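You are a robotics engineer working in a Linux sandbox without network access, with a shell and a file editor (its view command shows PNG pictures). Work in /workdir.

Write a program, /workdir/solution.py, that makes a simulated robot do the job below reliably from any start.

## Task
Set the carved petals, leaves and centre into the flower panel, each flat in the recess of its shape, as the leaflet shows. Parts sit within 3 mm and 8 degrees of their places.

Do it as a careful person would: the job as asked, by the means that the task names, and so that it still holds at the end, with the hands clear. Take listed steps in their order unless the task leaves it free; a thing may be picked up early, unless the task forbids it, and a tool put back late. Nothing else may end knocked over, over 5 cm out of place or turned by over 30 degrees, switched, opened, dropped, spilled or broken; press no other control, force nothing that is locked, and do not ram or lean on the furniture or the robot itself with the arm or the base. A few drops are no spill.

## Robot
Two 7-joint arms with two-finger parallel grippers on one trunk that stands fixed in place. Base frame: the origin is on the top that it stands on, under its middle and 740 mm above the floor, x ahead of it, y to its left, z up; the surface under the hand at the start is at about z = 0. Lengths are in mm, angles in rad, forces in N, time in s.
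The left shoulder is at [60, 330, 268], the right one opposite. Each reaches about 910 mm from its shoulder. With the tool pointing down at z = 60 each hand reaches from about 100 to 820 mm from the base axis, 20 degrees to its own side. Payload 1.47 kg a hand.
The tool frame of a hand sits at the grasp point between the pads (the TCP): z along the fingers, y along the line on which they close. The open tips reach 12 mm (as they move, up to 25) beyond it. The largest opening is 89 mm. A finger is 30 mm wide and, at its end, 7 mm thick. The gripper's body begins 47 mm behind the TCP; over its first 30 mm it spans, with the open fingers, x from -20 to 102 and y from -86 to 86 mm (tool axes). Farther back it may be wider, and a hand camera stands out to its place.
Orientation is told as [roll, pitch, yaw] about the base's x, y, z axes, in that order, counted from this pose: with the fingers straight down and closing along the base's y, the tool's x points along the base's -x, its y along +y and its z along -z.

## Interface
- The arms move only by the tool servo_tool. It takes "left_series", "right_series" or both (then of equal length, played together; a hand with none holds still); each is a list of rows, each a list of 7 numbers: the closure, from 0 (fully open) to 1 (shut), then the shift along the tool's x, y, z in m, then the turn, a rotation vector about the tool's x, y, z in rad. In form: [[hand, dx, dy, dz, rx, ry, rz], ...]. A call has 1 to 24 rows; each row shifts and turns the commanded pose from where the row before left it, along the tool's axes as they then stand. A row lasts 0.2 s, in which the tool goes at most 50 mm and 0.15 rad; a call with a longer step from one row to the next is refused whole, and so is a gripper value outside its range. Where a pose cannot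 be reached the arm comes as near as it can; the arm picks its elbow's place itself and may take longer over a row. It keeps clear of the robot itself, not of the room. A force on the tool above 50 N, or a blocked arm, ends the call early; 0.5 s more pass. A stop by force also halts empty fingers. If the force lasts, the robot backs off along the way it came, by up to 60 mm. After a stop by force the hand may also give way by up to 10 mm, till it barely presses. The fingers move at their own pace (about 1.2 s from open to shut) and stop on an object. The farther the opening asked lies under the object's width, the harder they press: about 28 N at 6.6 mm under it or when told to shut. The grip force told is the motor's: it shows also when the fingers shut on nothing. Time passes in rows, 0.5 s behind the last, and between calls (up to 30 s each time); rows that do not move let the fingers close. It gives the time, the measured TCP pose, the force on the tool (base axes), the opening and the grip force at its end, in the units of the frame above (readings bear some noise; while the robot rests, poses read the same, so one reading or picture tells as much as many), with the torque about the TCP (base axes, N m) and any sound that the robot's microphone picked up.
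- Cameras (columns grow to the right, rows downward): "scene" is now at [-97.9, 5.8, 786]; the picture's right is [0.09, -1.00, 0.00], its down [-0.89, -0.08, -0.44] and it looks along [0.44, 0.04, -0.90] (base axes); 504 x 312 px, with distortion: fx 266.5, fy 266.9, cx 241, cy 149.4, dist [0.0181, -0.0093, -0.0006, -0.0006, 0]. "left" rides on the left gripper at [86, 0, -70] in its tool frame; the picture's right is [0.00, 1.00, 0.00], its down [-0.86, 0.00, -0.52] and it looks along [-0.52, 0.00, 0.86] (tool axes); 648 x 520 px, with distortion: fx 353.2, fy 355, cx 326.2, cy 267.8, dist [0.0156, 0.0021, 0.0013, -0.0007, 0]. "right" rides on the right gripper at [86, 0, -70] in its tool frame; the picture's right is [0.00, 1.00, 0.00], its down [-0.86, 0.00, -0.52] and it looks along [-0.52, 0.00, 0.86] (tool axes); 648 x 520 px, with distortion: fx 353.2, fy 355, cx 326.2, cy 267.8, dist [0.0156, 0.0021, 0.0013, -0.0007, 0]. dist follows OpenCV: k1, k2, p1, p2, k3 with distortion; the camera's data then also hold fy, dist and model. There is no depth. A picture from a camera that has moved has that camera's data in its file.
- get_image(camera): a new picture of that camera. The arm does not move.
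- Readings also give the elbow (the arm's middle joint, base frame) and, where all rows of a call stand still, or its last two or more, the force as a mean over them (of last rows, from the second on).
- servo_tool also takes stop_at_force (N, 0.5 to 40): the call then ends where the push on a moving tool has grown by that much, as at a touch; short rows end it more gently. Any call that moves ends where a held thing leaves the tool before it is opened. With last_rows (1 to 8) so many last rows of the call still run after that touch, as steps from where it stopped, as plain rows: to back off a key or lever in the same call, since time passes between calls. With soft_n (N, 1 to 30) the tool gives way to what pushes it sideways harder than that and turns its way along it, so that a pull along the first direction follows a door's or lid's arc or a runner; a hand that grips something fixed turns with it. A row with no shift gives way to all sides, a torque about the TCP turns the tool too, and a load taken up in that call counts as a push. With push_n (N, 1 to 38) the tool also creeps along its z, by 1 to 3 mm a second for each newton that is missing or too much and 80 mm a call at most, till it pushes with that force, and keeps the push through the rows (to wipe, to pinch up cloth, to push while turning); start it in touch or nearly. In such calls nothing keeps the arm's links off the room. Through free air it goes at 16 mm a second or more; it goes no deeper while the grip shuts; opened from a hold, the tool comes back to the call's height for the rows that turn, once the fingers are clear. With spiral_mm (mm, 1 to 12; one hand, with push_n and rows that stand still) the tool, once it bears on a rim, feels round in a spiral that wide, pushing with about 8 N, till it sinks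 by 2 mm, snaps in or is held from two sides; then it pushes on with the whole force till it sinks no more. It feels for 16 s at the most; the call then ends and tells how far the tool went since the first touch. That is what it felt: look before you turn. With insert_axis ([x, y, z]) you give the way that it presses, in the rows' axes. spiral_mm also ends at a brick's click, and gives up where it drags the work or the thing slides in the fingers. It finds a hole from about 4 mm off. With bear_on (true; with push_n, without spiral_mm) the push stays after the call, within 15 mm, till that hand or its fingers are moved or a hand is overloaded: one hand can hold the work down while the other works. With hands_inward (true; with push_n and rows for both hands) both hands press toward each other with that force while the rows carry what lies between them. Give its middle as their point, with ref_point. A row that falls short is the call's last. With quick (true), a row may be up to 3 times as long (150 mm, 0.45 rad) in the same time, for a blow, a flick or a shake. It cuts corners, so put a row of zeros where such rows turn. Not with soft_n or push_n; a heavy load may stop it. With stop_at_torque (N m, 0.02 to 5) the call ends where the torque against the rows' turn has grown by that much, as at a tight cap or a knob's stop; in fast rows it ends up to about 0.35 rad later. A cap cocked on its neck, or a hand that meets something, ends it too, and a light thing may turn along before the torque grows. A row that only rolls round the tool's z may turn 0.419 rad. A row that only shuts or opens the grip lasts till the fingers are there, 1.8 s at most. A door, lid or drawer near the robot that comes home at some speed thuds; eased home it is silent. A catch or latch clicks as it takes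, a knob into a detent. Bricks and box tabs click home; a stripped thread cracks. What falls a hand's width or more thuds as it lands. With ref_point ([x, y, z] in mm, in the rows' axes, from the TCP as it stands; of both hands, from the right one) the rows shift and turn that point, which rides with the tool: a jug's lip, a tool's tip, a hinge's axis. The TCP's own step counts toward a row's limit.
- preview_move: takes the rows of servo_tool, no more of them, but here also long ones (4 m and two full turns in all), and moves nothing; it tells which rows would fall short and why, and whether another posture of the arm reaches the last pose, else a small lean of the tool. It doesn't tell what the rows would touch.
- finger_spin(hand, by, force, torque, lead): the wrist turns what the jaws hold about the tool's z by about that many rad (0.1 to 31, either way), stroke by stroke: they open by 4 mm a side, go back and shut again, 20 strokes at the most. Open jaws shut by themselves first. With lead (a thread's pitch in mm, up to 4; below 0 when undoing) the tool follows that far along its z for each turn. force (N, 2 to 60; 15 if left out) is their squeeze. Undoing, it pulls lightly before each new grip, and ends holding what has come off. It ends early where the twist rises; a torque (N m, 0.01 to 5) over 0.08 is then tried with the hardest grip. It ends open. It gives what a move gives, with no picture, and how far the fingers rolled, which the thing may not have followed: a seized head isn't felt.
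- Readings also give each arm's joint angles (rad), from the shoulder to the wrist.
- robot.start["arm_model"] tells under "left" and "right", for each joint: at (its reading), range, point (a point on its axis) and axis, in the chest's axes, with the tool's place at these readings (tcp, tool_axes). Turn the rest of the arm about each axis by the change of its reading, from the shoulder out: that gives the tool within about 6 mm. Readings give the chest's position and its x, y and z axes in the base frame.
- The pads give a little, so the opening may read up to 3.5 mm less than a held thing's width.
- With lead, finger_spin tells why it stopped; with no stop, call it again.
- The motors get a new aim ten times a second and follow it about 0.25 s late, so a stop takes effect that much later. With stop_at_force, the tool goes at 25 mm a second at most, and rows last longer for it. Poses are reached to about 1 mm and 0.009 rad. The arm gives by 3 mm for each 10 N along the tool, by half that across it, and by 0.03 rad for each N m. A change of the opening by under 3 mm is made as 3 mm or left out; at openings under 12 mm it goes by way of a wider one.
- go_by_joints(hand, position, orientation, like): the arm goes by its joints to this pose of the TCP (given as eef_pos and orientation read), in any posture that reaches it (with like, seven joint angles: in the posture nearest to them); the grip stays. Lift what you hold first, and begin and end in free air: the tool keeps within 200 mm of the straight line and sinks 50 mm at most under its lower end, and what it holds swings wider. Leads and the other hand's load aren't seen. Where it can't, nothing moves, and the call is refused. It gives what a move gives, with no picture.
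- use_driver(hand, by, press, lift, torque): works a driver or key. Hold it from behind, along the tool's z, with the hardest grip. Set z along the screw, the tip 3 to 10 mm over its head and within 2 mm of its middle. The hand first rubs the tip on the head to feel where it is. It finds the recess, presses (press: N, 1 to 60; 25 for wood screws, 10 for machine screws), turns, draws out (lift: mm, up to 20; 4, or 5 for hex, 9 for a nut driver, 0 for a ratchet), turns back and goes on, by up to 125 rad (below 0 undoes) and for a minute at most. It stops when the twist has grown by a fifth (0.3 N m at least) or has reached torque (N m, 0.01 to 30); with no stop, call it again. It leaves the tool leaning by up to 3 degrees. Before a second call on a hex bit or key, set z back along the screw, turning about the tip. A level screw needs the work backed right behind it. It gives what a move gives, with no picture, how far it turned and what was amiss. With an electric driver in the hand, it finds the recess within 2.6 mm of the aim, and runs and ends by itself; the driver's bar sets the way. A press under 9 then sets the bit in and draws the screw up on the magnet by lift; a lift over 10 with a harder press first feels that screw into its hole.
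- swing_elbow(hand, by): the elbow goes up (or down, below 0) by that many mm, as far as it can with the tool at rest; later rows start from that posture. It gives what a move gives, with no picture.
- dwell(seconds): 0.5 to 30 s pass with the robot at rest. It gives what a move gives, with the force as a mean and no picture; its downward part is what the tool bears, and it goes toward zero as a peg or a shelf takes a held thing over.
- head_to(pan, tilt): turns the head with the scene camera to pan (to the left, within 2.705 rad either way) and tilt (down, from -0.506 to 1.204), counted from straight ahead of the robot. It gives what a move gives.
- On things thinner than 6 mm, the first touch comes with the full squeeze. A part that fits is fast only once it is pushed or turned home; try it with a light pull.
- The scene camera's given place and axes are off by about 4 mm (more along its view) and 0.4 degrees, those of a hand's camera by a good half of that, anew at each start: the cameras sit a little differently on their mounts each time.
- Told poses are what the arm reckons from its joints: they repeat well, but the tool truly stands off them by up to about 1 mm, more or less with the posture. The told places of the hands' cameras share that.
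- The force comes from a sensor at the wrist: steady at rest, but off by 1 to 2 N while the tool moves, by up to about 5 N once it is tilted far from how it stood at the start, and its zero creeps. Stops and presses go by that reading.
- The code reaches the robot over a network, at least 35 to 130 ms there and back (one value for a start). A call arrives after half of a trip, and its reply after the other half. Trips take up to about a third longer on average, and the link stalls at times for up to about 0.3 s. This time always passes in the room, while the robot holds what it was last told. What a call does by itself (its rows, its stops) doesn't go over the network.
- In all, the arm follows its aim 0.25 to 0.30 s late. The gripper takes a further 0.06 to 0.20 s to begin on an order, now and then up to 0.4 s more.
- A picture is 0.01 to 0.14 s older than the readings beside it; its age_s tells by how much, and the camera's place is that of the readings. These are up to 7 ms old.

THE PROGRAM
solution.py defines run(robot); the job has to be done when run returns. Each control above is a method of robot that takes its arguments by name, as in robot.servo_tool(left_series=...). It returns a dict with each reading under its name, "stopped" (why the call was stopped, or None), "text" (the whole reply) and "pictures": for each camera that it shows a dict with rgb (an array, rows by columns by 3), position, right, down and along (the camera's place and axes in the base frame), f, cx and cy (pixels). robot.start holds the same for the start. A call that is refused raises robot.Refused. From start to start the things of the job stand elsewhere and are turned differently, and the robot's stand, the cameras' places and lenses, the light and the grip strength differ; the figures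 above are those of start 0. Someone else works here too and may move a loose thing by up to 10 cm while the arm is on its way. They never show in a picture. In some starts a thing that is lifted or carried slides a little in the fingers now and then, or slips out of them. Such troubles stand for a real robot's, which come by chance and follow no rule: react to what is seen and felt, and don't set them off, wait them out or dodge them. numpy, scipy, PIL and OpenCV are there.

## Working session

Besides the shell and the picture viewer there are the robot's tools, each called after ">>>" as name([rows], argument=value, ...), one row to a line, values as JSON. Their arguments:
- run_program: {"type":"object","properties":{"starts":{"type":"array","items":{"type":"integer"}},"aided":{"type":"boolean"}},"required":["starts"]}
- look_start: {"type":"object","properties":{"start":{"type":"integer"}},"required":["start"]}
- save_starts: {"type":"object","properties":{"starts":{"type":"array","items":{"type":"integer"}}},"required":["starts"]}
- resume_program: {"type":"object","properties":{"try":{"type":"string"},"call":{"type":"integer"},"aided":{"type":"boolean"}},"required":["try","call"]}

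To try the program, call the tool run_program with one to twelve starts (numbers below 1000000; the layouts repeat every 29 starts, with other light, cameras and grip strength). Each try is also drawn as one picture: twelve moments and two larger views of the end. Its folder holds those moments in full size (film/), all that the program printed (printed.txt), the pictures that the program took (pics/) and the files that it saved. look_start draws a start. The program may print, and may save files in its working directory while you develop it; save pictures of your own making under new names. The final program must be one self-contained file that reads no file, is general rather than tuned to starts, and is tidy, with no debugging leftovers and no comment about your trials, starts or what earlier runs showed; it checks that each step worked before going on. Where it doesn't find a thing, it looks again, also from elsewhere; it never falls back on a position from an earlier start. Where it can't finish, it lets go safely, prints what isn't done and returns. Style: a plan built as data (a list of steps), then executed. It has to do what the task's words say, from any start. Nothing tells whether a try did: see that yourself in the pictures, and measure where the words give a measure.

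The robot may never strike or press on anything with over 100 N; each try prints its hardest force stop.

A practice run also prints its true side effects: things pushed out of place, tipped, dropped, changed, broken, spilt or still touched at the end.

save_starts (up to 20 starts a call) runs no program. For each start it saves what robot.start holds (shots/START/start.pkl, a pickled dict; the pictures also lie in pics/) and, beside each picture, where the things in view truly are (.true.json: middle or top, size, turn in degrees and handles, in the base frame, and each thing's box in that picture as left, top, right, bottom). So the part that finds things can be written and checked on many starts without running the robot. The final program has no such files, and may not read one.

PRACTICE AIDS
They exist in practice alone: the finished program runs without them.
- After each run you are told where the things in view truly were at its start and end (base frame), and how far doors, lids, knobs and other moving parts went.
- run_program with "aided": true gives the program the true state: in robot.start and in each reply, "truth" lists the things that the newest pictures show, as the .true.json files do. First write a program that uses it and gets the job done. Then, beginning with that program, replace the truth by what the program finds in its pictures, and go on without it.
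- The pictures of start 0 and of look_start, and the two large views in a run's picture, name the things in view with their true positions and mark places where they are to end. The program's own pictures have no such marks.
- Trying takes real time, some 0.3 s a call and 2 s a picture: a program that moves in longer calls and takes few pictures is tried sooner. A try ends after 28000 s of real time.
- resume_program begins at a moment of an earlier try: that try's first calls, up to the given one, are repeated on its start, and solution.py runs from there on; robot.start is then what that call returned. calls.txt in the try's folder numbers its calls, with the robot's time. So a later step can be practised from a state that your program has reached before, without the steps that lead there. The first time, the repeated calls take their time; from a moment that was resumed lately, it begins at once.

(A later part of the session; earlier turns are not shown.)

```bash
cd /workdir && cat src/d_room.py src/e_arm.py
```

```text
# ---------------------------------------------------------------- what stands in the way

# Convex bodies are kept as their extents along these directions.
FACETS = np.r_[at_height(disc_outline(2), 0), unit(at_height(disc_outline(2)[::2], 1)), [UP, -UP]]


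class Solid:
    """A convex body, given by points in its own frame."""

    def __init__(self, pose, points):
        self.inverse, self.extents = np.linalg.inv(pose), (points @ FACETS.T).max(0)
        self.hull = apply(pose, points)

    def lower(self, distances, points):
        """Lowers the points' distances to what this body leaves them."""
        near = ((points > self.hull.min(0) - 25) & (points < self.hull.max(0) + 25)).all(-1)
        own = (apply(self.inverse, points[near]) @ FACETS.T - self.extents).max(-1)
        distances[near] = np.minimum(distances[near], own)


# The robot's upright parts, as (x, y, radius, height).
MAST = (0.0, 0.0, 50.0, 900.0)


def base_posts(shoulder):
    x, y, z = shoulder
    return [(x, y, 64.0, 14.0), (x, y, 50.0, 150.0), (x, y, 64.0, z + 70)]


def ground_pixels(view, known):
    """The pixels that show the bare mat or table, or one of the known low things."""
    mat, table, pale, *wood = view.unlike(MAT, TABLE, PALE, *[shape.colour for shape in SHAPES])
    bare = (np.minimum(mat, table) < np.minimum(pale, np.min(wood, 0))) & ((mat < 0.25) | (table < 0.2))
    ground = cv2.blur((bare | view.covered(known, 3)).astype(np.float32), (5, 5)) > 0.45
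    ground = ~np.any([np.zeros_like(ground)] + blobs(grown(grown(~ground, -4), 4), 300), 0)
    return np.any([np.zeros_like(ground)] + blobs(ground, 2500), 0)


class Room:
    """The space that unknown things may fill: whatever no camera has looked through."""

    CORNER, CELL, COUNT = np.array([-120.0, -900.0, 4.0]), np.array([5.0, 5.0, 8.0]), (192, 361, 35)

    def __init__(self, views, known, posts):
        post_hulls = [np.r_[at_height(disc_outline(2 * radius + 16) + [x, y], 0),
                            at_height(disc_outline(2 * radius + 16) + [x, y], min(height, 300))]
                      for x, y, radius, height in posts]
        shown = []
        for view in views:
            facing = [hull for hull in post_hulls if ((hull - view.eye) @ view.pose[:3, 2]).min() > 10]
            blind = view.fingers(12) | view.covered(facing)
            shown.append(np.where(blind, 0, np.where(ground_pixels(view, known), 1, 2)).astype(np.uint8))
        floor = np.moveaxis(np.indices(self.COUNT[:2]), 0, -1).reshape(-1, 2) * self.CELL[:2] + self.CORNER[:2]
        self.filled = np.zeros(self.COUNT, bool)
        below = np.zeros(self.COUNT[:2], bool)
        for level in range(self.COUNT[2]):
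            points = at_height(floor, self.CORNER[2] + level * self.CELL[2])
            sights = np.array([view.pick(image, view.project(points), 0) for view, image in zip(views, shown)])
            free, covered = ((sights == code).any(0).reshape(below.shape) for code in (1, 2))
            filled = grown(grown(~free & (covered | below), -1), 1)
            if level == 0:
                # Things overhang only where their footprint has a notch, as a folded card does.
                footprint = grown(grown(filled, 20), -20) | filled
            below = filled & footprint & (grown(below, 1) | (level == 0))
            self.filled[..., level] = below
        self.distance = ndimage.distance_transform_edt(
            np.pad(~self.filled, ((0, 0), (0, 0), (0, 14)), constant_values=True), self.CELL).astype(np.float32)

    def distances(self, points, posts, solids):
        """How far points are from the table, the robot's trunk, the unknown things and the given solids."""
        cells = np.moveaxis((points - self.CORNER) / self.CELL, -1, 0)
        distances = ndimage.map_coordinates(self.distance, cells, order=1, mode="nearest") - 4
        distances = np.minimum(distances, points[..., 2])
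        for x, y, radius, height in posts:
            beside = np.hypot(points[..., 0] - x, points[..., 1] - y) - radius
            distances = np.minimum(distances, np.maximum(beside, points[..., 2] - height))
        for solid in solids:
            solid.lower(distances, points)
        return distances


# ---------------------------------------------------------------- the arms

DOWN = np.diag([-1.0, 1.0, -1.0, 1.0])
UPPER_ARM, FOREARM, FOREARM_BEND = 297.7, 351.2, 0.2225
WRIST_BACK, WRIST_ASIDE = 247.0, 76.0
REACH = (150.0, 625.0)
MOST_TWIST = 2.45


def hand_spheres(opening):
    """Spheres round the gripper, the camera and the wrist, in the tool's frame; the radii include a margin."""
    tip, pad = fingertip(opening), opening / 2
    pieces = [(box(np.linspace(-15, 15, 7), (pad, pad + 7), tip - np.array([0, 4, 10, 17])), 1.0),
              (box((-15, 0, 15), (pad, pad + 13), tip - np.array([18, 30, 42])), 2.5),
              (box((-18, 18), (pad + 24,), (tip - 44,)), 5.0),
              (box((-20, 20), (pad + 42,), (-52, -80)), 6.0),
              (box((60, 102), (0, 45), (-52, -85)), 6.0),
              (box((0,), (18,), (-95,)), 46.0),
              (box((0,), (0,), (-135, -175, -215, -250)), 54.0)]
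    points = np.concatenate([np.r_[piece, piece * [1, -1, 1]] for piece, _ in pieces])
    return points, np.concatenate([np.full(2 * len(piece), radius) for piece, radius in pieces])


def split_turn(pose):
    """The tool's yaw, and its lean from straight down as a rotation vector in the yawed frame."""
    rotation = Rotation.from_matrix((pose @ DOWN)[:3, :3])
    yaw = 2 * np.arctan2(*rotation.as_quat()[2:])
    return yaw, (Rotation.from_rotvec(-yaw * UP) * rotation).as_rotvec()


def line(start, end, pace=10.0):
    """Poses along the straight way from start to end, both included."""
    step = difference(start, end)
    count = int(np.ceil(max(np.linalg.norm(step[:3]), 200 * np.linalg.norm(step[3:])) / pace)) + 1
    return np.array([nudged(start, step * share) for share in np.linspace(0, 1, max(count, 2))])


def paced(path, stride):
    """The poses that successive rows reach along a path, starting and ending gently."""
    steps = np.array([difference(a, b) for a, b in zip(path, path[1:])])
    rows = np.maximum(np.linalg.norm(steps[:, :3], axis=1) / stride, np.linalg.norm(steps[:, 3:], axis=1) / 0.135)
    run = np.r_[0, np.cumsum(rows + 1e-9)]
    shares = np.ones(int(np.ceil(run[-1] + 1)) if run[-1] > 0.5 else 1)
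    shares[[0, -1]] = 0.5
    marks = np.interp(np.cumsum(shares) / shares.sum() * run[-1], run, np.arange(len(run)))
    index = np.minimum(marks.astype(int), len(steps) - 1)
    return [nudged(path[i], steps[i] * (mark - i)) for i, mark in zip(index, marks)]


class Arm:
    """One arm: its readings, what it can reach, and its moves."""

    def __init__(self, robot, side):
        self.robot, self.side, self.reading = robot, side, robot.start
        self.model = robot.start["arm_model"][side]
        self.shoulder = np.add(self.model["point"][1], robot.start["chest position"])
        self.aim = self.pose
        self.asked = self.opening
        picture = robot.start["pictures"].get(side) or robot.get_image(camera=side)["pictures"][side]
        self.camera = Camera(np.linalg.inv(self.pose) @ camera_pose(picture))

    @property
    def pose(self):
        pose = shift(*self.reading[self.side + "_eef_pos"])
        pose[:3, :3] = Rotation.from_euler("xyz", self.reading[self.side + "_orientation"]).as_matrix()
        return pose @ DOWN

    @property
    def opening(self):
        return self.reading[self.side + "_gripper_width"]

    @property
    def twist(self):
        """The last joint's angle about the tool's z."""
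        sense = np.dot(self.model["axis"][6], self.model["tool_axes"][2])
        return self.reading[self.side + "_joint angles"][6] * np.sign(sense)

    def posture(self, poses):
        """With the elbow up: whether the poses are in easy reach, the last joint's angle, the wrist and the elbow."""
        along = poses[:, :3, 2]
        head = poses[:, :3, 3] - WRIST_BACK * along - self.shoulder
        aside = unit(head * [1, 1, 0])
        for _ in range(8):
            wrist = head - WRIST_ASIDE * aside
            span, ahead = np.linalg.norm(wrist, axis=1), unit(wrist * [1, 1, 0])
            corner = np.arccos(np.clip((span ** 2 + FOREARM ** 2 - UPPER_ARM ** 2) / (2 * span * FOREARM), -1, 1))
            slope = (np.arcsin(wrist[:, 2] / span) - corner)[:, None]
            forearm = ahead * np.cos(slope - FOREARM_BEND) + UP * np.sin(slope - FOREARM_BEND)
            bend = (forearm * along).sum(1)
            aside = unit(forearm - bend[:, None] * along)
        elbow = wrist - FOREARM * (ahead * np.cos(slope) + UP * np.sin(slope))
        twist = np.arctan2((np.cross(aside, poses[:, :3, 0]) * along).sum(1), (aside * poses[:, :3, 0]).sum(1))
        easy = ((span > REACH[0]) & (span < REACH[1]) & (abs(bend) < 0.95) & ((aside * ahead).sum(1) > -0.2)
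                & (ahead[:, 0] > -0.75) & (np.hypot(wrist[:, 0], wrist[:, 1]) > 90)
                & (np.linalg.norm(head - WRIST_ASIDE * aside - wrist, axis=1) < 3))
        return easy, twist, wrist + self.shoulder, elbow + self.shoulder

    def sweep(self, start, end, curved):
        """Poses from start to end that turn the tool the way round that the last joint allows.

        The way is straight, or curved round the shoulder.
        """
        ends = np.array([start, end])
        (yaw0, lean0), (yaw1, lean1) = split_turn(start), split_turn(end)
        offsets = ends[:, :3, 3] - self.shoulder
        bearings = np.arctan2(offsets[:, 1], offsets[:, 0])
        twists = self.posture(ends)[1]
        expected = bearings[1] - bearings[0] - (twists[1] - twists[0])
        yawing = expected + wrap(yaw1 - yaw0 - expected)
        size = max(np.linalg.norm(offsets[1] - offsets[0]), 150 * abs(yawing), 200 * np.linalg.norm(lean1 - lean0))
        shares = np.linspace(0, 1, int(size / 12) + 2)[:, None]
        places = offsets[0] + shares * (offsets[1] - offsets[0])
        if curved:
            radii = np.hypot(offsets[:, 0], offsets[:, 1])
            bearing = bearings[0] + shares * (bearings[1] - bearings[0])
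            places[:, :2] = (radii[0] + shares * (radii[1] - radii[0])) * np.c_[np.cos(bearing), np.sin(bearing)]
        poses = upright(*(places + self.shoulder).T, yaw0 + yawing * shares[:, 0])
        poses[:, :3, :3] = poses[:, :3, :3] @ Rotation.from_rotvec(lean0 + shares * (lean1 - lean0)).as_matrix()
        return poses @ DOWN

    def rows(self, poses):
        closure = float(np.clip(1 - self.asked / FULL_OPENING, 0, 1))
        steps = [difference(np.eye(4), np.linalg.inv(a) @ b) for a, b in zip([self.aim, *poses], poses)]
        return [[closure, *map(float, step[:3] / 1000), *map(float, step[3:])] for step in steps]

    def would_reach(self, legs):
        """Asks the robot whether the arm can follow these legs from where it is."""
        marks = max(1, 24 // len(legs))
        poses = [leg[i] for leg in legs for i in np.unique(np.linspace(0, len(leg) - 1, marks + 1).astype(int)[1:])]
        return "fall short" not in self.robot.preview_move(**{self.side + "_series": self.rows(poses)})["text"]

    def play(self, poses, **options):
        """Moves through the poses, one row each; gives the reason if the move was stopped."""
        for first in range(0, len(poses), 24):
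            batch = poses[first:first + 24]
            self.reading = self.robot.servo_tool(**{self.side + "_series": self.rows(batch)}, **options)
            stopped = self.reading["stopped"]
            if stopped and "on the row's line" in stopped:
                way = np.concatenate([line(a, b, 0.2) for a, b in zip([self.aim, *batch], batch)])
                self.aim = way[np.linalg.norm(way[:, :3, 3] - self.pose[:3, 3], axis=1).argmin()]
            elif stopped or "push_n" in options:
                self.aim = self.pose
            else:
                self.aim = batch[-1]
            if stopped:
                return stopped
        return None

    def follow(self, legs, stride=45.0):
        """Moves freely along the legs and makes sure that the tool arrives."""
        stopped = self.play([pose for leg in legs for pose in paced(leg, stride)])
        if stopped:
            raise Trouble(f"the {self.side} hand {stopped}")
        if self.astray():
            self.play([self.aim] * 3)
        if self.astray():
            self.aim = self.pose
            raise Trouble(f"the {self.side} hand did not arrive")

    def astray(self):
        miss = difference(self.aim, self.pose)
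        return np.linalg.norm(miss[:3]) > 3 or np.linalg.norm(miss[3:]) > 0.03

    def go(self, pose, stride=25.0):
        self.follow([line(self.aim, pose)], stride)

    def lift(self, height):
        self.go(shift(z=height) @ self.aim)

    def feel_to(self, pose, force):
        """Moves slowly to the pose, or till the tool meets that force; tells whether it was stopped."""
        return bool(self.play(list(line(self.aim, pose, 4.0)[1:]), stop_at_force=force))

    def set_opening(self, opening):
        self.asked = opening
        self.play([self.aim])

    def look(self):
        return View(self.robot.get_image(camera=self.side)["pictures"][self.side], self.camera, self.opening)

    def looking(self, eye, yaw, slant=0.0):
        """The tool pose that puts the camera at a point, looking down, or slanted back over the fingers."""
        level = upright(*eye, yaw) @ turn(1, -slant) @ rigid([[0, 1, 0], [1, 0, 0], -UP], (0, 0, 0))
        return level @ np.linalg.inv(self.camera.mount)
```

```bash
cd /workdir && cat src/f_plan.py src/g_job.py
```

```text
# ---------------------------------------------------------------- choosing grips and ways

HOVER, CARRY = 65.0, 48.0
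WIDE, NARROW = 18.0, 7.0

# Grips as arrays: the tool's pose in the part's frame, the part's width between the pads, and a cost.
Grips = namedtuple("Grips", "poses widths costs")
Move = namedtuple("Move", "arm part grip width opening target recess")


@dataclass(eq=False)
class Part:
    shape: Shape
    pose: np.ndarray
    score: float
    failures: int = 0


def solid_of(shape, pose):
    return Solid(pose, shape.points * [1, 1, 1 + 1 / shape.height])


def grips_for(shape, heights, most_skew):
    """Grips with level pads: by closing direction, lean about it, place along the fingers' ends and height.

    The skew is the angle between the closing direction and the line through both contacts.
    """
    poses, widths, costs = [], [], []
    for closing in np.arange(24) * np.pi / 12:
        outline = shape.outline @ turn(2, closing)[:2, :2]
        near, far = (outline[side * outline[:, 1] > (side * outline[:, 1]).max() - 0.15].mean(0) for side in (1, -1))
        width, skew = np.ptp(outline[:, 1]), abs(np.arctan((near[0] - far[0]) / (near[1] - far[1])))
        if skew > most_skew or width > FULL_OPENING - WIDE:
            continue
        middle = (near[0] + far[0]) / 2, (outline[:, 1].max() + outline[:, 1].min()) / 2
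        for lean in np.radians([0, 10, -10, 20, -20, 30, -27, 42, 55]):
            for along in (0, 5, -5, 9, -9, 13, -13):
                if abs(along - 5 * np.sign(-lean)) > 10:
                    continue
                for height in heights:
                    poses.append(turn(2, closing) @ shift(*middle, height) @ turn(1, lean) @ DOWN
                                 @ shift(-along, 0, -fingertip(width)))
                    widths.append(width)
                    costs.append(3 * skew + 1.5 * abs(lean) + (along / 12) ** 2 * np.cos(2 * lean)
                                 + 0.25 * (height - heights[0]) + 0.06 * (width - np.ptp(shape.outline[:, 1])))
    return Grips(np.array(poses), np.array(widths), np.array(costs))


GRIP_HEIGHTS = {ROUND: (8.5, 11.0), LONG: (8.0, 9.5), SHORT: (8.0, 9.5), LEAF: (8.0, 9.5), CENTRE: (23.0,)}


class Planner:
    """Knows where everything is, and finds grips and ways that keep clear of it."""

    def __init__(self, arms):
        self.arms = arms
        self.panel = self.room = None
        self.loose, self.seated = [], set()
        self.exact = {shape: grips_for(shape, GRIP_HEIGHTS[shape], 0.25) for shape in SHAPES}
        self.rough = {shape: grips_for(shape, shape.shoulder - np.array([8.0, 5.0]), 0.75) for shape in SHAPES}

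    def seat(self, recess):
        return self.panel @ RECESSES[recess].pose

    def vacant(self, shape):
        return [i for i, recess in enumerate(RECESSES) if recess.shape is shape and i not in self.seated]

    def standing(self, without=None):
        """Shapes and poses of all parts, loose or set."""
        return ([(part.shape, part.pose) for part in self.loose if part is not without]
                + [(RECESSES[i].shape, self.seat(i)) for i in self.seated])

    def solids(self, without=None):
        return ([Solid(self.panel, hull) for hull in panel_hulls(np.eye(4))]
                + [solid_of(*part) for part in self.standing(without)])

    def posts(self, arm):
        other = next(other for other in self.arms if other is not arm)
        return [MAST, *base_posts(arm.shoulder), *base_posts(other.shoulder), (*other.shoulder[:2], 70.0, 700.0)]

    def clearance(self, arm, poses, openings, solids, load=None, most_twist=MOST_TWIST):
        """The room to spare round the arm at each pose; far below 0 where the pose is out of easy reach.

        The load is a held part's points in the tool's frame.
        """
        easy, twist, wrist, elbow = arm.posture(poses)
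        spare = np.where(easy & (abs(twist) < most_twist), 30.0, -99.0)
        openings = np.round(np.broadcast_to(openings, len(poses)), 1)
        for opening in np.unique(openings[spare > 0]):
            group = (openings == opening) & (spare > 0)
            points, radii = hand_spheres(opening)
            if load is not None:
                points, radii = np.r_[points, load], np.r_[radii, np.zeros(len(load))]
            forearm = wrist[group, None] + (elbow - wrist)[group, None] * np.linspace(0, 1, 6)[:, None]
            points = np.concatenate([apply(poses[group], points), forearm], 1)
            distances = self.room.distances(points, self.posts(arm), solids)
            spare[group] = (distances - np.r_[radii, np.full(6, 62.0)]).min(1)
        return spare

    def standing_cost(self, arm, poses, widths, spread, solids):
        """What it costs to come down to each pose and to work the fingers there; infinite where it cannot be."""
        spare = np.full(len(poses), 30.0)
        for height, extra in ((0, spread), (0, 0), (12, spread), (HOVER / 2, spread), (HOVER, spread)):
            left = np.flatnonzero(spare > 0)
            spare[left] = np.minimum(spare[left], self.clearance(
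                arm, shift(z=height) @ poses[left], widths[left] + extra, solids))
        twist = arm.posture(poses)[1]
        return np.where(spare > 0, 1.2 / (1 + np.maximum(spare, 0)) + (twist / MOST_TWIST) ** 4, np.inf)

    def pick_costs(self, arm, part, grips):
        """For each grip, the cost of taking the part with it and the opening to come with."""
        solids, poses = self.solids(part), part.pose @ grips.poses
        costs = self.standing_cost(arm, poses, grips.widths, WIDE, solids)
        tight = ~np.isfinite(costs)
        costs[tight] = 1 + self.standing_cost(arm, poses[tight], grips.widths[tight], NARROW, solids)
        return costs + grips.costs, grips.widths + np.where(tight, NARROW, WIDE)

    def targets(self, shape):
        """The recesses to be filled next and the part's poses in them; the ring of round petals grows at its ends."""
        vacant = self.vacant(shape)
        if shape is ROUND:
            vacant = [i for i in vacant if {(i + 1) % 8, (i - 1) % 8} & self.seated] or vacant
        return [(i, self.seat(i)) for i in vacant]

    def direct_moves(self, parts):
        """Moves that take one of the parts (all of one kind) straight to a recess, the cheapest first."""
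        shape, options = parts[0].shape, []
        grips, solids = self.exact[shape], self.solids()
        for arm in self.arms:
            targets = self.targets(shape)
            if shape is CENTRE:
                targets = [(i, seat @ turn(2, k * np.pi / 2)) for i, seat in targets for k in range(4)]
            places = np.array([self.standing_cost(arm, seat @ grips.poses, grips.widths, NARROW, solids)
                               for _, seat in targets])
            usable = np.flatnonzero(np.isfinite(places).any(0))
            subset = Grips(*(column[usable] for column in grips))
            for part in parts:
                costs, openings = self.pick_costs(arm, part, subset)
                ways = np.array([difference(arm.aim, shift(z=HOVER) @ part.pose @ grip) for grip in subset.poses])
                effort = np.linalg.norm(ways.reshape(-1, 6) / [600, 600, 600, 3, 3, 3], axis=1)
                totals = costs + places[:, usable] + np.minimum(3 * effort, 0.4 + effort) + 2 * part.failures
                for t, g in zip(*np.unravel_index(np.argsort(totals, axis=None)[:6], totals.shape)):
                    if np.isfinite(totals[t, g]):
                        options.append((totals[t, g], Move(arm, part, subset.poses[g], subset.widths[g],
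                                                           openings[g], targets[t][1], targets[t][0])))
        return [move for _, move in sorted(options, key=lambda option: option[0])]

    def free_spots(self, part):
        """Places on the table with ample room for a part, the nearest to the panel first."""
        spots = apply(self.panel, box(np.arange(-180, 181, 15), np.arange(-420, 421, 15), (10,)))
        solids = self.solids(part)
        posts = self.posts(self.arms[0])
        ring = at_height(disc_outline(2)[::2], 0)
        room = np.zeros(len(spots))
        for radius in (0, 20, 35, 50, 60):
            clear = self.room.distances(spots[:, None] + radius * ring, posts, solids).min(1) > 7
            room = np.where(clear & (room >= radius - 20), radius + 1, room)
        reach = np.min([np.linalg.norm(spots - arm.shoulder, axis=1) for arm in self.arms], 0)
        costs = np.linalg.norm(spots - self.panel[:3, 3], axis=1) - 6 * room + 2 * np.maximum(400 - reach, 0)
        chosen = []
        for spot in spots[[i for i in np.argsort(costs) if room[i] > 35]]:
            if all(np.linalg.norm(spot - other) > 60 for other in chosen):
                chosen.append(spot)
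        return [shift(x, y) for x, y, _ in chosen[:8]]

    def staging_moves(self, parts):
        """Moves that put one of the parts down elsewhere, from where it can go straight to a recess."""
        picks = []
        for part in parts:
            grips = self.rough[part.shape]
            for arm in self.arms:
                costs, openings = self.pick_costs(arm, part, grips)
                picks += [(costs[g] + 2 * part.failures, Move(arm, part, grips.poses[g], grips.widths[g],
                                                              openings[g], None, None))
                          for g in np.argsort(costs)[:3] if np.isfinite(costs[g])]
        for _, move in sorted(picks, key=lambda pick: pick[0])[:8]:
            for spot in self.free_spots(move.part):
                targets = spot @ turn(2, np.arange(8) * np.pi / 4)
                costs = self.standing_cost(move.arm, targets @ move.grip, np.full(8, move.width), WIDE,
                                           self.solids(move.part))
                for k in np.argsort(costs)[:np.isfinite(costs).sum()]:
                    former, move.part.pose = move.part.pose, targets[k]
                    onward = self.direct_moves([move.part])
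                    move.part.pose = former
                    if onward:
                        yield move._replace(target=targets[k])
                        break

    def route(self, arm, start, end, opening, solids, load=None):
        """Legs from one pose to another that keep clear of everything, as low as can be; None if there are none."""
        lower, upper = sorted([start[2, 3], end[2, 3]])
        for level in [None] + [upper + extra for extra in (0, 40, 100, 180, 280) if upper + extra < 420]:
            a, b = (pose if level is None else shift(z=level - pose[2, 3]) @ pose for pose in (start, end))
            for curved in (False, True):
                legs = [line(start, a), arm.sweep(a, b, curved), line(b, end)]
                poses = np.concatenate(legs)
                spare = self.clearance(arm, poses, opening, solids, load, MOST_TWIST + 0.25)
                # Near its ends, a way may have as little room as they have.
                from_ends = np.minimum(*[np.linalg.norm(poses[:, :3, 3] - pose[:3, 3], axis=1) for pose in (start, end)])
                needed = np.minimum(10, min(spare[0], spare[-1], 10) - 1 + 0.15 * from_ends)
                if (spare > np.maximum(needed, -10)).all() and abs(np.diff(arm.posture(poses)[1])).max() < 1:
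                    return [leg for leg in legs if np.abs(leg[0] - leg[-1]).max() > 1e-3] or legs[1:2]
        return None


# ---------------------------------------------------------------- the job

SAFE_HEIGHT = 330.0
# For the left arm (the right one mirrors them): the camera's place, and the last joint's angle.
SURVEY = [((215, 110, 435), 1.7), ((570, 130, 435), 0.0), ((570, 460, 435), 0.0), ((230, 530, 435), -1.7)]
PARKED = ((370, 570, SAFE_HEIGHT + 15), -0.8)
SURE = 0.74
HELD = np.array([2.0, 2.0, 0.15, 0.002, 0.002, 0.08])
SLID = np.array([5.0, 5.0, 5.0, 0.2, 0.2, 0.2])
SEATED_WITHIN = 1.5


class Job:
    def __init__(self, robot):
        self.arms = [Arm(robot, "left"), Arm(robot, "right")]
        self.world = Planner(self.arms)
        self.parked = set()

    # ---- getting about

    @staticmethod
    def yaw_for(arm, point, twist):
        """About the yaw at which the last joint stands at that angle, with the tool at a point."""
        return np.arctan2(*(np.array(point) - arm.shoulder)[1::-1]) + np.pi - twist

    def station(self, arm, place, twist):
        """A place and yaw given for the left arm, for this arm."""
        sign = np.sign(arm.shoulder[1])
        place = np.array(place) * [1, sign, 1]
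        return place, self.yaw_for(arm, place, sign * twist)

    @staticmethod
    def fly(arm, pose):
        """Moves to a pose, both ends being above everything."""
        way = arm.sweep(arm.aim, pose, False)
        arm.follow([way if arm.posture(way)[0].all() else arm.sweep(arm.aim, pose, True)])

    def travel(self, arm, pose, opening):
        """Takes an empty hand to a pose; tells whether there was a way."""
        for other in self.arms:
            if other is not arm:
                self.park(other)
        legs = self.world.route(arm, arm.aim, pose, max(opening, arm.opening), self.world.solids())
        if not legs or not arm.would_reach(legs):
            return False
        self.parked.discard(arm)
        arm.asked = opening
        arm.follow(legs)
        return True

    def park(self, arm):
        if arm in self.parked:
            return
        place, yaw = self.station(arm, *PARKED)
        pose = upright(*place, yaw) @ DOWN
        legs = self.world.room and self.world.route(arm, arm.aim, pose, arm.opening, self.world.solids())
        if legs:
            arm.follow(legs)
        else:
            arm.go(shift(z=max(0, SAFE_HEIGHT - arm.aim[2, 3])) @ arm.aim, 45)
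            self.fly(arm, pose)
        self.parked.add(arm)

    def look_at(self, arm, point, distance, twist=0.0, slant=0.1):
        """A picture of a point from about that side; None if the arm finds no place for it."""
        for farther in (0, 60, 120):
            for aside in (0, 0.4, -0.4, 0.8, -0.8):
                yaw = self.yaw_for(arm, point, twist + aside)
                back = upright(0, 0, 0, yaw)[:3, :3] @ [-np.sin(slant), 0, np.cos(slant)]
                pose = arm.looking(point + (distance + farther) * back, yaw, slant)
                if (self.world.clearance(arm, pose[None], FULL_OPENING, self.world.solids()) > 5
                        and self.travel(arm, pose, FULL_OPENING)):
                    return arm.look()
        return None

    # ---- looking

    def raise_hands(self):
        for arm in self.arms:
            arm.asked = FULL_OPENING
            arm.go(shift(z=max(0, SAFE_HEIGHT - arm.aim[2, 3])) @ arm.aim, 45)
        for arm in sorted(self.arms, key=lambda arm: -abs(arm.aim[1, 3])):
            arm.go(arm.aim @ turn(2, np.clip(arm.twist, -1.5, 1.5) - arm.twist), 45)
            self.park(arm)

    def overview(self):
        """Pictures of the whole table from above."""
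        views = []
        for arm in self.arms:
            self.park(arm)
        for arm in self.arms:
            self.parked.discard(arm)
            arm.asked = FULL_OPENING
            for eye, twist in SURVEY:
                self.fly(arm, arm.looking(*self.station(arm, eye, twist)))
                views.append(arm.look())
            measure_cast(views[-len(SURVEY):])
            self.park(arm)
        return views

    def hidden_in(self, view):
        """The pixels that the fingers, the panel and the parts in it cover."""
        world = self.world
        seated = [apply(world.seat(i), RECESSES[i].shape.points) for i in world.seated]
        return view.fingers(6) | view.covered(panel_hulls(world.panel) + seated, 2)

    def take_stock(self, views):
        """Finds the loose parts and the other things in pictures of the whole table."""
        world = self.world
        sightings = [seen for view in views for seen in sight_parts(view, self.hidden_in(view))]
        world.loose = []
        for seen in sorted(sightings, key=lambda seen: -seen.score):
            wanted = len(world.vacant(seen.shape)) > sum(part.shape is seen.shape for part in world.loose)
            if wanted and seen.score > SURE and all(gap(seen.pose, part.pose) > 20 for part in world.loose):
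                world.loose.append(Part(seen.shape, seen.pose, seen.score))
        known = panel_hulls(world.panel) + [apply(pose, shape.points) for shape, pose in world.standing()]
        world.room = Room(views, known, [MAST] + [post for arm in self.arms for post in base_posts(arm.shoulder)])

    def survey(self):
        """Finds the panel, the parts and the obstacles, and where the cameras truly sit."""
        world, views = self.world, self.overview()
        rough = locate_panel(views)
        if rough is None:
            raise Trouble("the flower panel is not to be seen")
        above = [view for view in views if gap(view.pose, rough) < 330]
        world.panel, _ = fit_panel(above, rough)
        self.take_stock(views)
        middle = world.panel[:3, 3] + PANEL_TOP * UP
        close = [self.look_at(arm, middle, distance, twist, slant) for arm in self.arms[::-1]
                 for distance, twist, slant in ((200, -1.8, 0.5), (220, 0.0, 0.0), (200, 1.8, 0.5))]
        close = [view for view in close if view]
        world.panel, agreement = fit_panel(above + close, world.panel)
        if agreement < 0.55:
            raise Trouble("the panel's recesses are not as expected")
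        self.take_stock(views + close)

    def note(self, view):
        """Brings the loose parts up to date with a picture; gives those that it shows."""
        world, hidden = self.world, self.hidden_in(view)
        sightings = [seen for seen in sight_parts(view, hidden) if seen.score > SURE]
        bare = ground_pixels(view, [])
        shown = []
        for part in list(world.loose):
            near = [seen for seen in sightings if seen.shape is part.shape and gap(seen.pose, part.pose) < 15]
            pixels = view.project(apply(part.pose, 0.6 * part.shape.points + 0.4 * part.shape.middle))
            if near:
                shown.append(part)
                if np.linalg.norm(view.eye - part.pose[:3, 3]) < 300 or gap(near[0].pose, part.pose) > 5:
                    part.pose = max(near, key=lambda seen: seen.score).pose
            elif view.pick(bare & ~hidden, pixels, False).mean() > 0.5:
                world.loose.remove(part)
        for seen in sorted(sightings, key=lambda seen: -seen.score):
            close_by = np.linalg.norm(view.eye - seen.pose[:3, 3]) < 520
            if close_by and world.vacant(seen.shape) and all(gap(seen.pose, part.pose) > 20 for part in world.loose):
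                world.loose.append(Part(seen.shape, seen.pose, seen.score))
                shown.append(world.loose[-1])
        return shown

    # ---- handling one part

    def next_move(self, shape):
        """A move for a part of this kind and the way to carry it; takes the hand above the part and looks at it."""
        world, confirmed = self.world, None
        for _ in range(6):
            parts = [part for part in world.loose if part.shape is shape]
            if not parts:
                raise Trouble(f"no loose {shape.name} is to be seen")
            for move in chain(world.direct_moves(parts)[:12], world.staging_moves(parts)):
                arm, hover = move.arm, shift(z=HOVER) @ move.part.pose @ move.grip
                if not self.carry_route(move, shift(z=CARRY - HOVER) @ hover, np.linalg.inv(move.grip)):
                    continue
                if self.travel(arm, hover, move.opening):
                    break
            else:
                raise Trouble(f"no {shape.name} can be reached")
            if confirmed and confirmed[0] is move.part and np.linalg.norm(confirmed[1] - hover) < 15:
                return move
            confirmed = (move.part, hover) if move.part in self.note(arm.look()) else None
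            if not confirmed:
                move.part.failures += 1
        raise Trouble(f"no {shape.name} stays where it was seen")

    def carry_route(self, move, start, held):
        end = move.target @ np.linalg.inv(held)
        end[2, 3] += CARRY - move.target[2, 3]
        load = apply(held, move.part.shape.points[::3])
        return self.world.route(move.arm, start, end, move.width, self.world.solids(move.part), load)

    def pick(self, move):
        """Takes the part and lifts it; gives its pose in the tool's frame."""
        arm, part = move.arm, move.part
        pose = part.pose @ move.grip
        arm.go(shift(z=22) @ pose)
        if arm.feel_to(pose, 6):
            raise Trouble(f"the fingers met something beside a {part.shape.name}")
        arm.set_opening(move.width - 12)
        if not move.width - 4 < arm.opening < move.width + 3:
            raise Trouble(f"the fingers did not close on the {part.shape.name}")
        held = np.linalg.inv(arm.pose) @ part.pose
        held[1, 3] = np.linalg.inv(move.grip)[1, 3]
        arm.lift(CARRY)
        return held

    def check_hold(self, move, held):
        """The held part's pose in the tool's frame, as the hand's camera shows it."""
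        view, shape = move.arm.look(), move.part.shape
        fit = fit_part([view], shape, view.tool @ held, HELD, (6, 4, 3, 2, 2))
        return np.linalg.inv(view.tool) @ fit.pose

    def insert(self, move, held):
        """Lowers the held part into its recess, feeling for it if need be."""
        arm = move.arm
        seat = move.target @ np.linalg.inv(held)
        arm.go(shift(z=11) @ seat)
        arm.feel_to(shift(z=-2) @ seat, 3)
        if arm.pose[2, 3] - seat[2, 3] > SEATED_WITHIN:
            arm.play([arm.aim] * 2, push_n=6, spiral_mm=3, insert_axis=[float(c) for c in -arm.aim[2, :3]])
        if arm.pose[2, 3] - seat[2, 3] > SEATED_WITHIN:
            raise Trouble(f"the {move.part.shape.name} did not go into its recess")

    def put_down(self, move, held):
        arm = move.arm
        pose = move.target @ np.linalg.inv(held)
        arm.go(shift(z=10) @ pose)
        arm.feel_to(shift(z=-2) @ pose, 3)

    def carry_out(self, move):
        arm, part = move.arm, move.part
        held = self.check_hold(move, self.pick(move))
        legs = self.carry_route(move, arm.aim, held)
        if not legs:
            raise Trouble(f"there is no way to carry the {part.shape.name}")
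        arm.follow(legs, 30)
        held = self.check_hold(move, held)
        if move.recess is None:
            self.put_down(move, held)
            part.pose = move.target
        else:
            self.insert(move, held)
            self.world.loose.remove(part)
            self.world.seated.add(move.recess)
        arm.set_opening(move.width + NARROW)
        arm.lift(CARRY)
        arm.look()

    def set_part(self, shape):
        """Sets one part of this kind."""
        wanted = len(self.world.vacant(shape)) - 1
        for _ in range(3):
            move = self.next_move(shape)
            self.carry_out(move)
            if len(self.world.vacant(shape)) <= wanted:
                return

    def clear_hands(self):
        for arm in self.arms:
            self.park(arm)


# The leaflet's order.
PLAN = ([(Job.raise_hands,), (Job.survey,)]
        + [(Job.set_part, recess.shape) for recess in RECESSES]
        + [(Job.clear_hands,)])


def run(robot):
    job = Job(robot)
    for step, *arguments in PLAN:
        step(job, *arguments)
```

```bash
cd /workdir && cat dev/S.py dev/rec.py dev/hooks.py dev/build.py dev/replay.py; cat runs/012*/log.txt; ls runs/012*/ runs/012*/pics | head -60; cat dev/b5.py dev/b7.py
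```

```text
import sys,pickle,glob,time;sys.path.insert(0,'/workdir/dev')
import build
open('/tmp/sol.py','w').write(build.source());sys.path.insert(0,'/tmp')
from sol import *
import sol
from cam import save,mont
np.set_printoptions(precision=2,suppress=True,linewidth=200)
def tool_of(r,h):
    T=shift(*r[h+'_eef_pos']);T[:3,:3]=Rotation.from_euler('xyz',r[h+'_orientation']).as_matrix()@np.diag([-1.,1,-1]);return T
def old_views(files,cams=None):
    cams=cams if cams is not None else {};V=[]
    for f in files:
        d=pickle.load(open(f,'rb'));r=d['reading']
        h=min(('left','right'),key=lambda h:np.linalg.norm(np.array(r[h+'_eef_pos'])-d['position']))
        if h not in cams:
            a=.545;cams[h]=Camera(rigid([[0,1,0],[-np.cos(a),0,-np.sin(a)],[-np.sin(a),0,np.cos(a)]],[86,0,-70]))
        v=View(d,cams[h],r[h+'_gripper_width']);v.d=d;v.h=h;V.append(v)
    return V
def survey(s):
    import data
    V=old_views([f'{data.sdir(s)}/p{i:03d}.pkl' for i in range(1,9)])
    for h in('left','right'): measure_cast([v for v in V if v.h==h])
    return V
def draw(v,items,scale=1,gain=1.):
    im=cv2.resize(np.clip(v.rgb*gain,0,255).astype(np.uint8),None,fx=scale,fy=scale,interpolation=cv2.INTER_CUBIC)
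    for shape,pose,*col in items:
        u=(v.project(apply(pose,shape.points))+.5)*scale-.5
        cv2.polylines(im,[cv2.convexHull((u*16).astype(np.int32))],True,col[0] if col else (0,255,255),1,cv2.LINE_AA,4)
    return im
NAME={'round petal':ROUND,'long petal':LONG,'short petal':SHORT,'carved leaf':LEAF,'flower centre':CENTRE}
def stream(f):
    out=[]
    with open(f,'rb') as h:
        while True:
            try: out.append(pickle.load(h))
            except (EOFError,pickle.UnpicklingError): return out
def rdir(x): return sorted(glob.glob(f'/workdir/runs/{x}'))[-1]
def calls_of(d): return stream(d+'/calls.pkl')
def unpack(r):
    r=dict(r)
    if r.get('pictures'): r['pictures']={c:dict(p,rgb=cv2.imdecode(p['rgb'],1)) for c,p in r['pictures'].items()}
    return r
class Run:
    def __init__(s,x):
        s.dir=rdir(x);s.calls=calls_of(s.dir);s.notes=stream(s.dir+'/notes.pkl');s.looks={n['n']:n for n in s.notes if n['kind']=='look'}
    def view(s,n,last=True):
        l=s.looks[n];m=[x for x in s.looks.values() if x['side']==l['side']][-1] if last else l
        c=Camera(l['told']);c.mount,c.cast=m['mount'],m['cast'];r=unpack(s.calls[n][2]);v=View(r['pictures'][l['side']],c,l['opening']);v.truth=r.get('truth');return v
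class Replay:
    def __init__(s,d): s.calls=calls_of(d);s.start=unpack(s.calls[0][2]);s.n=0
    def __getattr__(s,name):
        def f(**k):
            s.n+=1
            if s.n>=len(s.calls): raise StopIteration
            assert s.calls[s.n][0]==name,(s.n,name,s.calls[s.n][0]);return unpack(s.calls[s.n][2])
        return f
SH={s.name:s for s in SHAPES}
def crop(v,items,point,mm=45,size=300,gain=1.):
    u=v.project(point);r=max(int(mm*353/np.linalg.norm(v.eye-point)),8)
    return cv2.resize(cv2.getRectSubPix(draw(v,items,3,gain),(6*r,6*r),tuple(u*3+1)),(size,size),interpolation=cv2.INTER_AREA)


# ======== dev recorder
import pickle as _pk, time as _t, traceback as _tb, os as _os
np.set_printoptions(precision=2,suppress=True,linewidth=220)
_LOG=[None];_CALLS=[]
def _log(*a): print(*a,file=_LOG[0],flush=True)
def _p(T): return '(%.1f %.1f %.1f y%.1f t%.1f)'%(*T[:3,3],np.degrees(yaw_of(T)),np.degrees(tilt_of(T)))
def _d(d): return '[%.1f %.1f %.1f | %.1f %.1f %.1f]'%(*d[:3],*np.degrees(d[3:]))
class _Rec:
    def __init__(s,robot): s.r=robot;s.start=robot.start;s.n=0;s.truth=None;s.f=open('calls.pkl','wb');s.dump('start',{},robot.start)
    def dump(s,name,k,r):
        r=dict(r)
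        if r.get('pictures'): r['pictures']={c:dict(p,rgb=cv2.imencode('.png',p['rgb'])[1]) for c,p in r['pictures'].items() if c!='scene'}
        _pk.dump((name,k,r),s.f);s.f.flush()
    def __getattr__(s,name):
        def f(**k):
            s.n+=1
            try: r=getattr(s.r,name)(**k)
            except Exception as e: _log('  #%d REFUSED'%s.n,name,e);raise
            s.dump(name,k,r)
            if name=='get_image': s.truth=r.get('truth')
            elif name=='preview_move':
                if 'short' in r['text']: _log('  #%d PREVIEW'%s.n,r['text'][:230].replace('\n',' '))
            else:
                extra=[l for l in r['text'].split('\n') if ':' not in l[:28] and 'joints allow' not in l and not l.startswith('stopped')]
                st=r['stopped'] or ''
                if 'as much as was asked' in st or 'it sank' in st: st=''
                if st or extra: _log('  #%d t%.0f'%(s.n,r['clock']),st[:200],extra)
            return r
        return f
def _wrap(cls,name,after):
    f=getattr(cls,name)
    def g(*a,**k):
        t=_t.time()
        try: r=f(*a,**k)
        except Trouble as e: _log('  #%d TROUBLE in'%_R[0].n,name,e);raise
        after(r,_t.time()-t,*a,**k);return r
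    setattr(cls,name,g)
_R=[None];_NM={'round petal':'round petal','long petal':'long petal','short petal':'short petal','leaf':'carved leaf','centre':'flower centre'}
def _tr(shape,pose):
    L=[t for t in _R[0].truth or [] if t['name']==_NM[shape.name]]
    if not L: return ''
    c=apply(pose,shape.middle)[0];t=min(L,key=lambda t:np.linalg.norm(c-t['centre']))
    return 'truth-est %s yaw %.1f tilt %s'%((t['centre']-c).round(1),np.degrees(wrap(np.radians(t['yaw'])-yaw_of(pose))),t['tilt'])
#HOOKS
_run=run
def run(robot):
    _LOG[0]=open('log.txt','w');_R[0]=_Rec(robot)
    try: _run(_R[0])
    except Exception: _log(_tb.format_exc()[-900:]);print('CRASH',_tb.format_exc()[-200:])
def _a(r,dt,job):
    w=job.world;_log('survey %.0fs panel'%dt,_p(w.panel),[sum(p.shape is s for p in w.loose) for s in SHAPES],[_d(difference(a.camera.told_mount,a.camera.mount)) for a in job.arms],'t',job.arms[0].reading['clock'])
_wrap(Job,'survey',_a)
def _a(m,dt,job,shape):
    a=m.arm;y,l=split_turn(m.part.pose@m.grip);j=a.reading[a.side+'_joint angles']
    _log('#%d t%.0f MOVE %s %s %s -> %s w%.1f o%.0f lean %s twist %.2f/%.2f j3 %.2f (%.0fs)'%(_R[0].n,a.reading['clock'],a.side,shape.name,_p(m.part.pose),m.recess if m.recess is not None else _p(m.target),m.width,m.opening,np.degrees(l[:2]).round(),a.posture(a.aim[None])[1][0],a.twist,j[2],dt),_tr(shape,m.part.pose))
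_wrap(Job,'next_move',_a)
def _a(h,dt,job,m,held):
    T=m.arm.pose;_log('   hold',_d(difference(T@held,T@h)),'w',m.arm.opening,_tr(m.part.shape,T@h))
_wrap(Job,'check_hold',_a)
def _a(r,dt,job,m,held):
    a=m.arm;_log('   in t%.0f'%a.reading['clock'],_d(difference(m.target,a.pose@held)),'SPIRAL' if 'sank' in (a.reading['stopped'] or '') else '')
_wrap(Job,'insert',_a)
def _a(r,dt,job,m): _log('   done',_tr(m.part.shape,m.target))
_wrap(Job,'carry_out',_a)
_NOTES=[None]
def _note(**k):
    if _NOTES[0] is None: _NOTES[0]=open('notes.pkl','wb')
    _pk.dump(dict(k,n=_R[0].n),_NOTES[0]);_NOTES[0].flush()
_wrap(Arm,'look',lambda v,dt,arm:_note(kind='look',side=arm.side,told=arm.camera.told_mount,mount=arm.camera.mount,cast=arm.camera.cast,opening=arm.opening))
_wrap(Job,'check_hold',lambda h,dt,job,m,held,*a:_note(kind='hold',shape=m.part.shape.name,prior=held,held=h,target=m.target))
PLAN=[(getattr(Job,s[0].__name__),*s[1:]) for s in PLAN]
import glob,sys
def source(): return ''.join(open(f).read() for f in sorted(glob.glob('/workdir/src/[a-y]_*.py')))
def recorded(): return source()+open('/workdir/dev/rec.py').read().replace('#HOOKS',open('/workdir/dev/hooks.py').read())
if __name__=='__main__':
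    open('/workdir/solution.py','w').write(source() if 'final' in sys.argv else recorded())
import sys,os;sys.path.insert(0,'/workdir/dev')
import S,build
d=S.rdir(sys.argv[1]);os.makedirs('/workdir/runs/000_replay',exist_ok=True);os.chdir('/workdir/runs/000_replay')
open('/tmp/solrec.py','w').write(build.recorded());import solrec
solrec.run(S.Replay(d))
#61 t162 MOVE right round petal (369.3 -376.2 0.7 y-71.3 t0.0) -> 1 w23.1 o41 lean [0. 0.] twist 1.09/1.28 j3 -0.52 (42s) truth-est [ 0.7  1.2 -1. ] yaw 0.3 tilt 0
   hold [0.4 0.5 -0.1 | 0.0 -0.0 -2.9] w 22.8 truth-est [-0.2 -0.2 -0.7] yaw 1.1 tilt 0
   hold [0.7 0.1 -0.0 | -0.0 -0.0 3.3] w 22.8 truth-est [-0.6 -0.2 -0.9] yaw -1.8 tilt 0
  #71 t181  ['the right tool went since the first touch: [1.9, 1.7, -5.6]']
   in t181 [1.9 0.5 0.6 | 0.1 0.0 -0.1] SPIRAL
   done truth-est [ 1.1  0.1 -0.5] yaw -2.6 tilt 0
#79 t196 MOVE right round petal (459.1 -295.5 0.3 y-175.6 t0.0) -> 2 w26.5 o44 lean [-0.  0.] twist -1.57/-1.55 j3 -0.90 (11s) truth-est [ 0.9  0.5 -0.6] yaw -1.4 tilt 0
   hold [-0.7 0.3 0.1 | 0.0 0.0 0.7] w 26.5 truth-est [ 0.4  0.3 -0.1] yaw -2.1 tilt 0
   hold [0.4 0.3 -0.0 | 0.0 -0.0 -0.9] w 26.5 truth-est [ 0.3 -1.4 -0.2] yaw -0.9 tilt 0
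   in t209 [0.5 0.5 0.3 | 0.1 0.0 -0.2] 
   done truth-est [ 0.7  0.1 -0.5] yaw -1.6 tilt 0
#96 t224 MOVE right round petal (485.9 -249.5 1.4 y176.4 t0.0) -> 3 w23.0 o41 lean [-0.  0.] twist -0.28/-0.31 j3 -0.53 (9s) truth-est [ 0.1  0.5 -1.7] yaw -0.4 tilt 0
   hold [0.9 1.0 -0.1 | -0.0 0.0 1.5] w 22.8 truth-est [ 0.3 -0.6 -1.8] yaw -1.9 tilt 0
  #102 t231 stopped in row 6 (right hand): the held thing left the tool; the commanded pose is now the measured one []
  #102 TROUBLE in carry_out the right hand stopped in row 6 (right hand): the held thing left the tool; the commanded pose is now the measured one
Traceback (most recent call last):
  File "solution.py", line 1336, in run
    try: _run(_R[0])
         ~~~~^^^^^^^
  File "solution.py", line 1271, in run
    step(job, *arguments)
    ~~~~^^^^^^^^^^^^^^^^^
  File "solution.py", line 1253, in set_part
    self.carry_out(move)
    ~~~~~~~~~~~~~~^^^^^^
  File "solution.py", line 1307, in g
    try: r=f(*a,**k)
           ~^^^^^^^^
  File "solution.py", line 1235, in carry_out
    arm.follow(legs, 30)
    ~~~~~~~~~~^^^^^^^^^^
  File "solution.py", line 764, in follow
    raise Trouble(f"the {self.side} hand {stopped}")
<run_path>.Trouble: the right hand stopped in row 6 (right hand): the held thing left the tool; the commanded pose is now the measured one

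runs/012_start0/:
calls.pkl
calls.txt
film
film.png
log.txt
pics
printed.txt
solution.py

runs/012_start0/pics:
000_left.json
000_left.png
000_right.json
000_right.png
000_scene.json
000_scene.png
017_left.json
017_left.png
020_left.json
020_left.png
022_left.json
022_left.png
025_left.json
025_left.png
031_right.json
031_right.png
034_right.json
034_right.png
036_right.json
036_right.png
039_right.json
039_right.png
047_right.json
047_right.png
052_right.json
052_right.png
055_right.json
055_right.png
060_left.json
060_left.png
065_left.json
065_left.png
068_left.json
068_left.png
074_right.json
074_right.png
082_right.json
082_right.png
085_right.json
085_right.png
092_right.json
092_right.png
095_right.json
095_right.png
103_right.json
103_right.png
106_right.json
106_right.png
111_right.json
from S import *
TT=pickle.load(open('truth.pkl','rb'));PP=pickle.load(open('panels.pkl','rb'))
def loaded(s):
    V=survey(s);q,c=PP[s]
    for v,(m,_) in zip(V[:2],c): v.camera.mount=m
    return V,q
if __name__=='__main__':
  allS={}
  for s in range(29):
    V,q=loaded(s);t=time.time();S=[]
    for i,v in enumerate(V): S+=[(x.shape.name,x.pose,x.score,i) for x in sight_parts(v,v.fingers(8)|v.covered(panel_hulls(q),3))]
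    allS[s]=S;T=[t for t in TT[s] if t['name'] in NAME]
    used=set();msg=[];n=[]
    for t in T:
        m=[j for j,x in enumerate(S) if x[0]==NAME[t['name']].name and np.hypot(*(x[1][:2,3]-t['centre'][:2]))<10];used|=set(m)
        b=max([S[j][2] for j in m],default=0);n.append(len(m))
        if m and t['name']!='flower centre':
            e=abs(wrap(yaw_of(S[max(m,key=lambda j:S[j][2])][1])-np.radians(t['yaw'])))
            if e>.2: msg.append('YAW %s %s %.2f'%(t['name'][:5],t['centre'][:2],e))
        if b<.78: msg.append('WEAK %s %s %.2f'%(t['name'][:5],t['centre'][:2],b))
    for j,x in enumerate(S):
        if j not in used and x[2]>.6 and not (x[0][:2] in('le','ce') and sum(y[0]==x[0] and gap(y[1],x[1])<10 for y in S)>1): msg.append('+%s(%d,%d)%.2f/%d'%(x[0][:2],*x[1][:2,3],x[2],x[3]))
    if msg: print(s,len(T),min(n),' '.join(msg)[:400])
  pickle.dump(allS,open('sight.pkl','wb'))
from S import *
from b5 import loaded
A=pickle.load(open('sight.pkl','rb'));SH={s.name:s for s in SHAPES}
def parts_of(s):
    P=[]
    for n,pose,sc,i in sorted(A[s],key=lambda x:-x[2]):
        if sc>.74 and all(gap(pose,q)>20 for _,q in P): P.append((SH[n],pose))
    return P
POSTS=trunk_posts([(60,330,268),(60,-330,268)])
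def top(room,P):
    H=(room.filled*(np.arange(35)*8+8)).max(2);im=cv2.applyColorMap((H*255/280).astype(np.uint8),cv2.COLORMAP_TURBO)[...,::-1].copy();im[H==0]=0
    im=cv2.resize(im,None,fx=1.5,fy=1.5,interpolation=0)
    for sh,p in P: cv2.circle(im,(int((p[1,3]+900)*.3),int((p[0,3]+120)*.3)),4,(255,255,255),-1)
    return im
if __name__=='__main__':
    ims=[]
    for s in map(int,sys.argv[1:]):
        V,q=loaded(s);P=parts_of(s);t=time.time()
        room=Room(V,panel_hulls(q)+[apply(p,sh.points) for sh,p in P],POSTS);print(s,len(P),'%.1f'%(time.time()-t),end='; ')
        ims.append(top(room,P));cv2.putText(ims[-1],str(s),(5,15),0,.5,(255,255,255))
    save('o.png',mont(ims,3))
```

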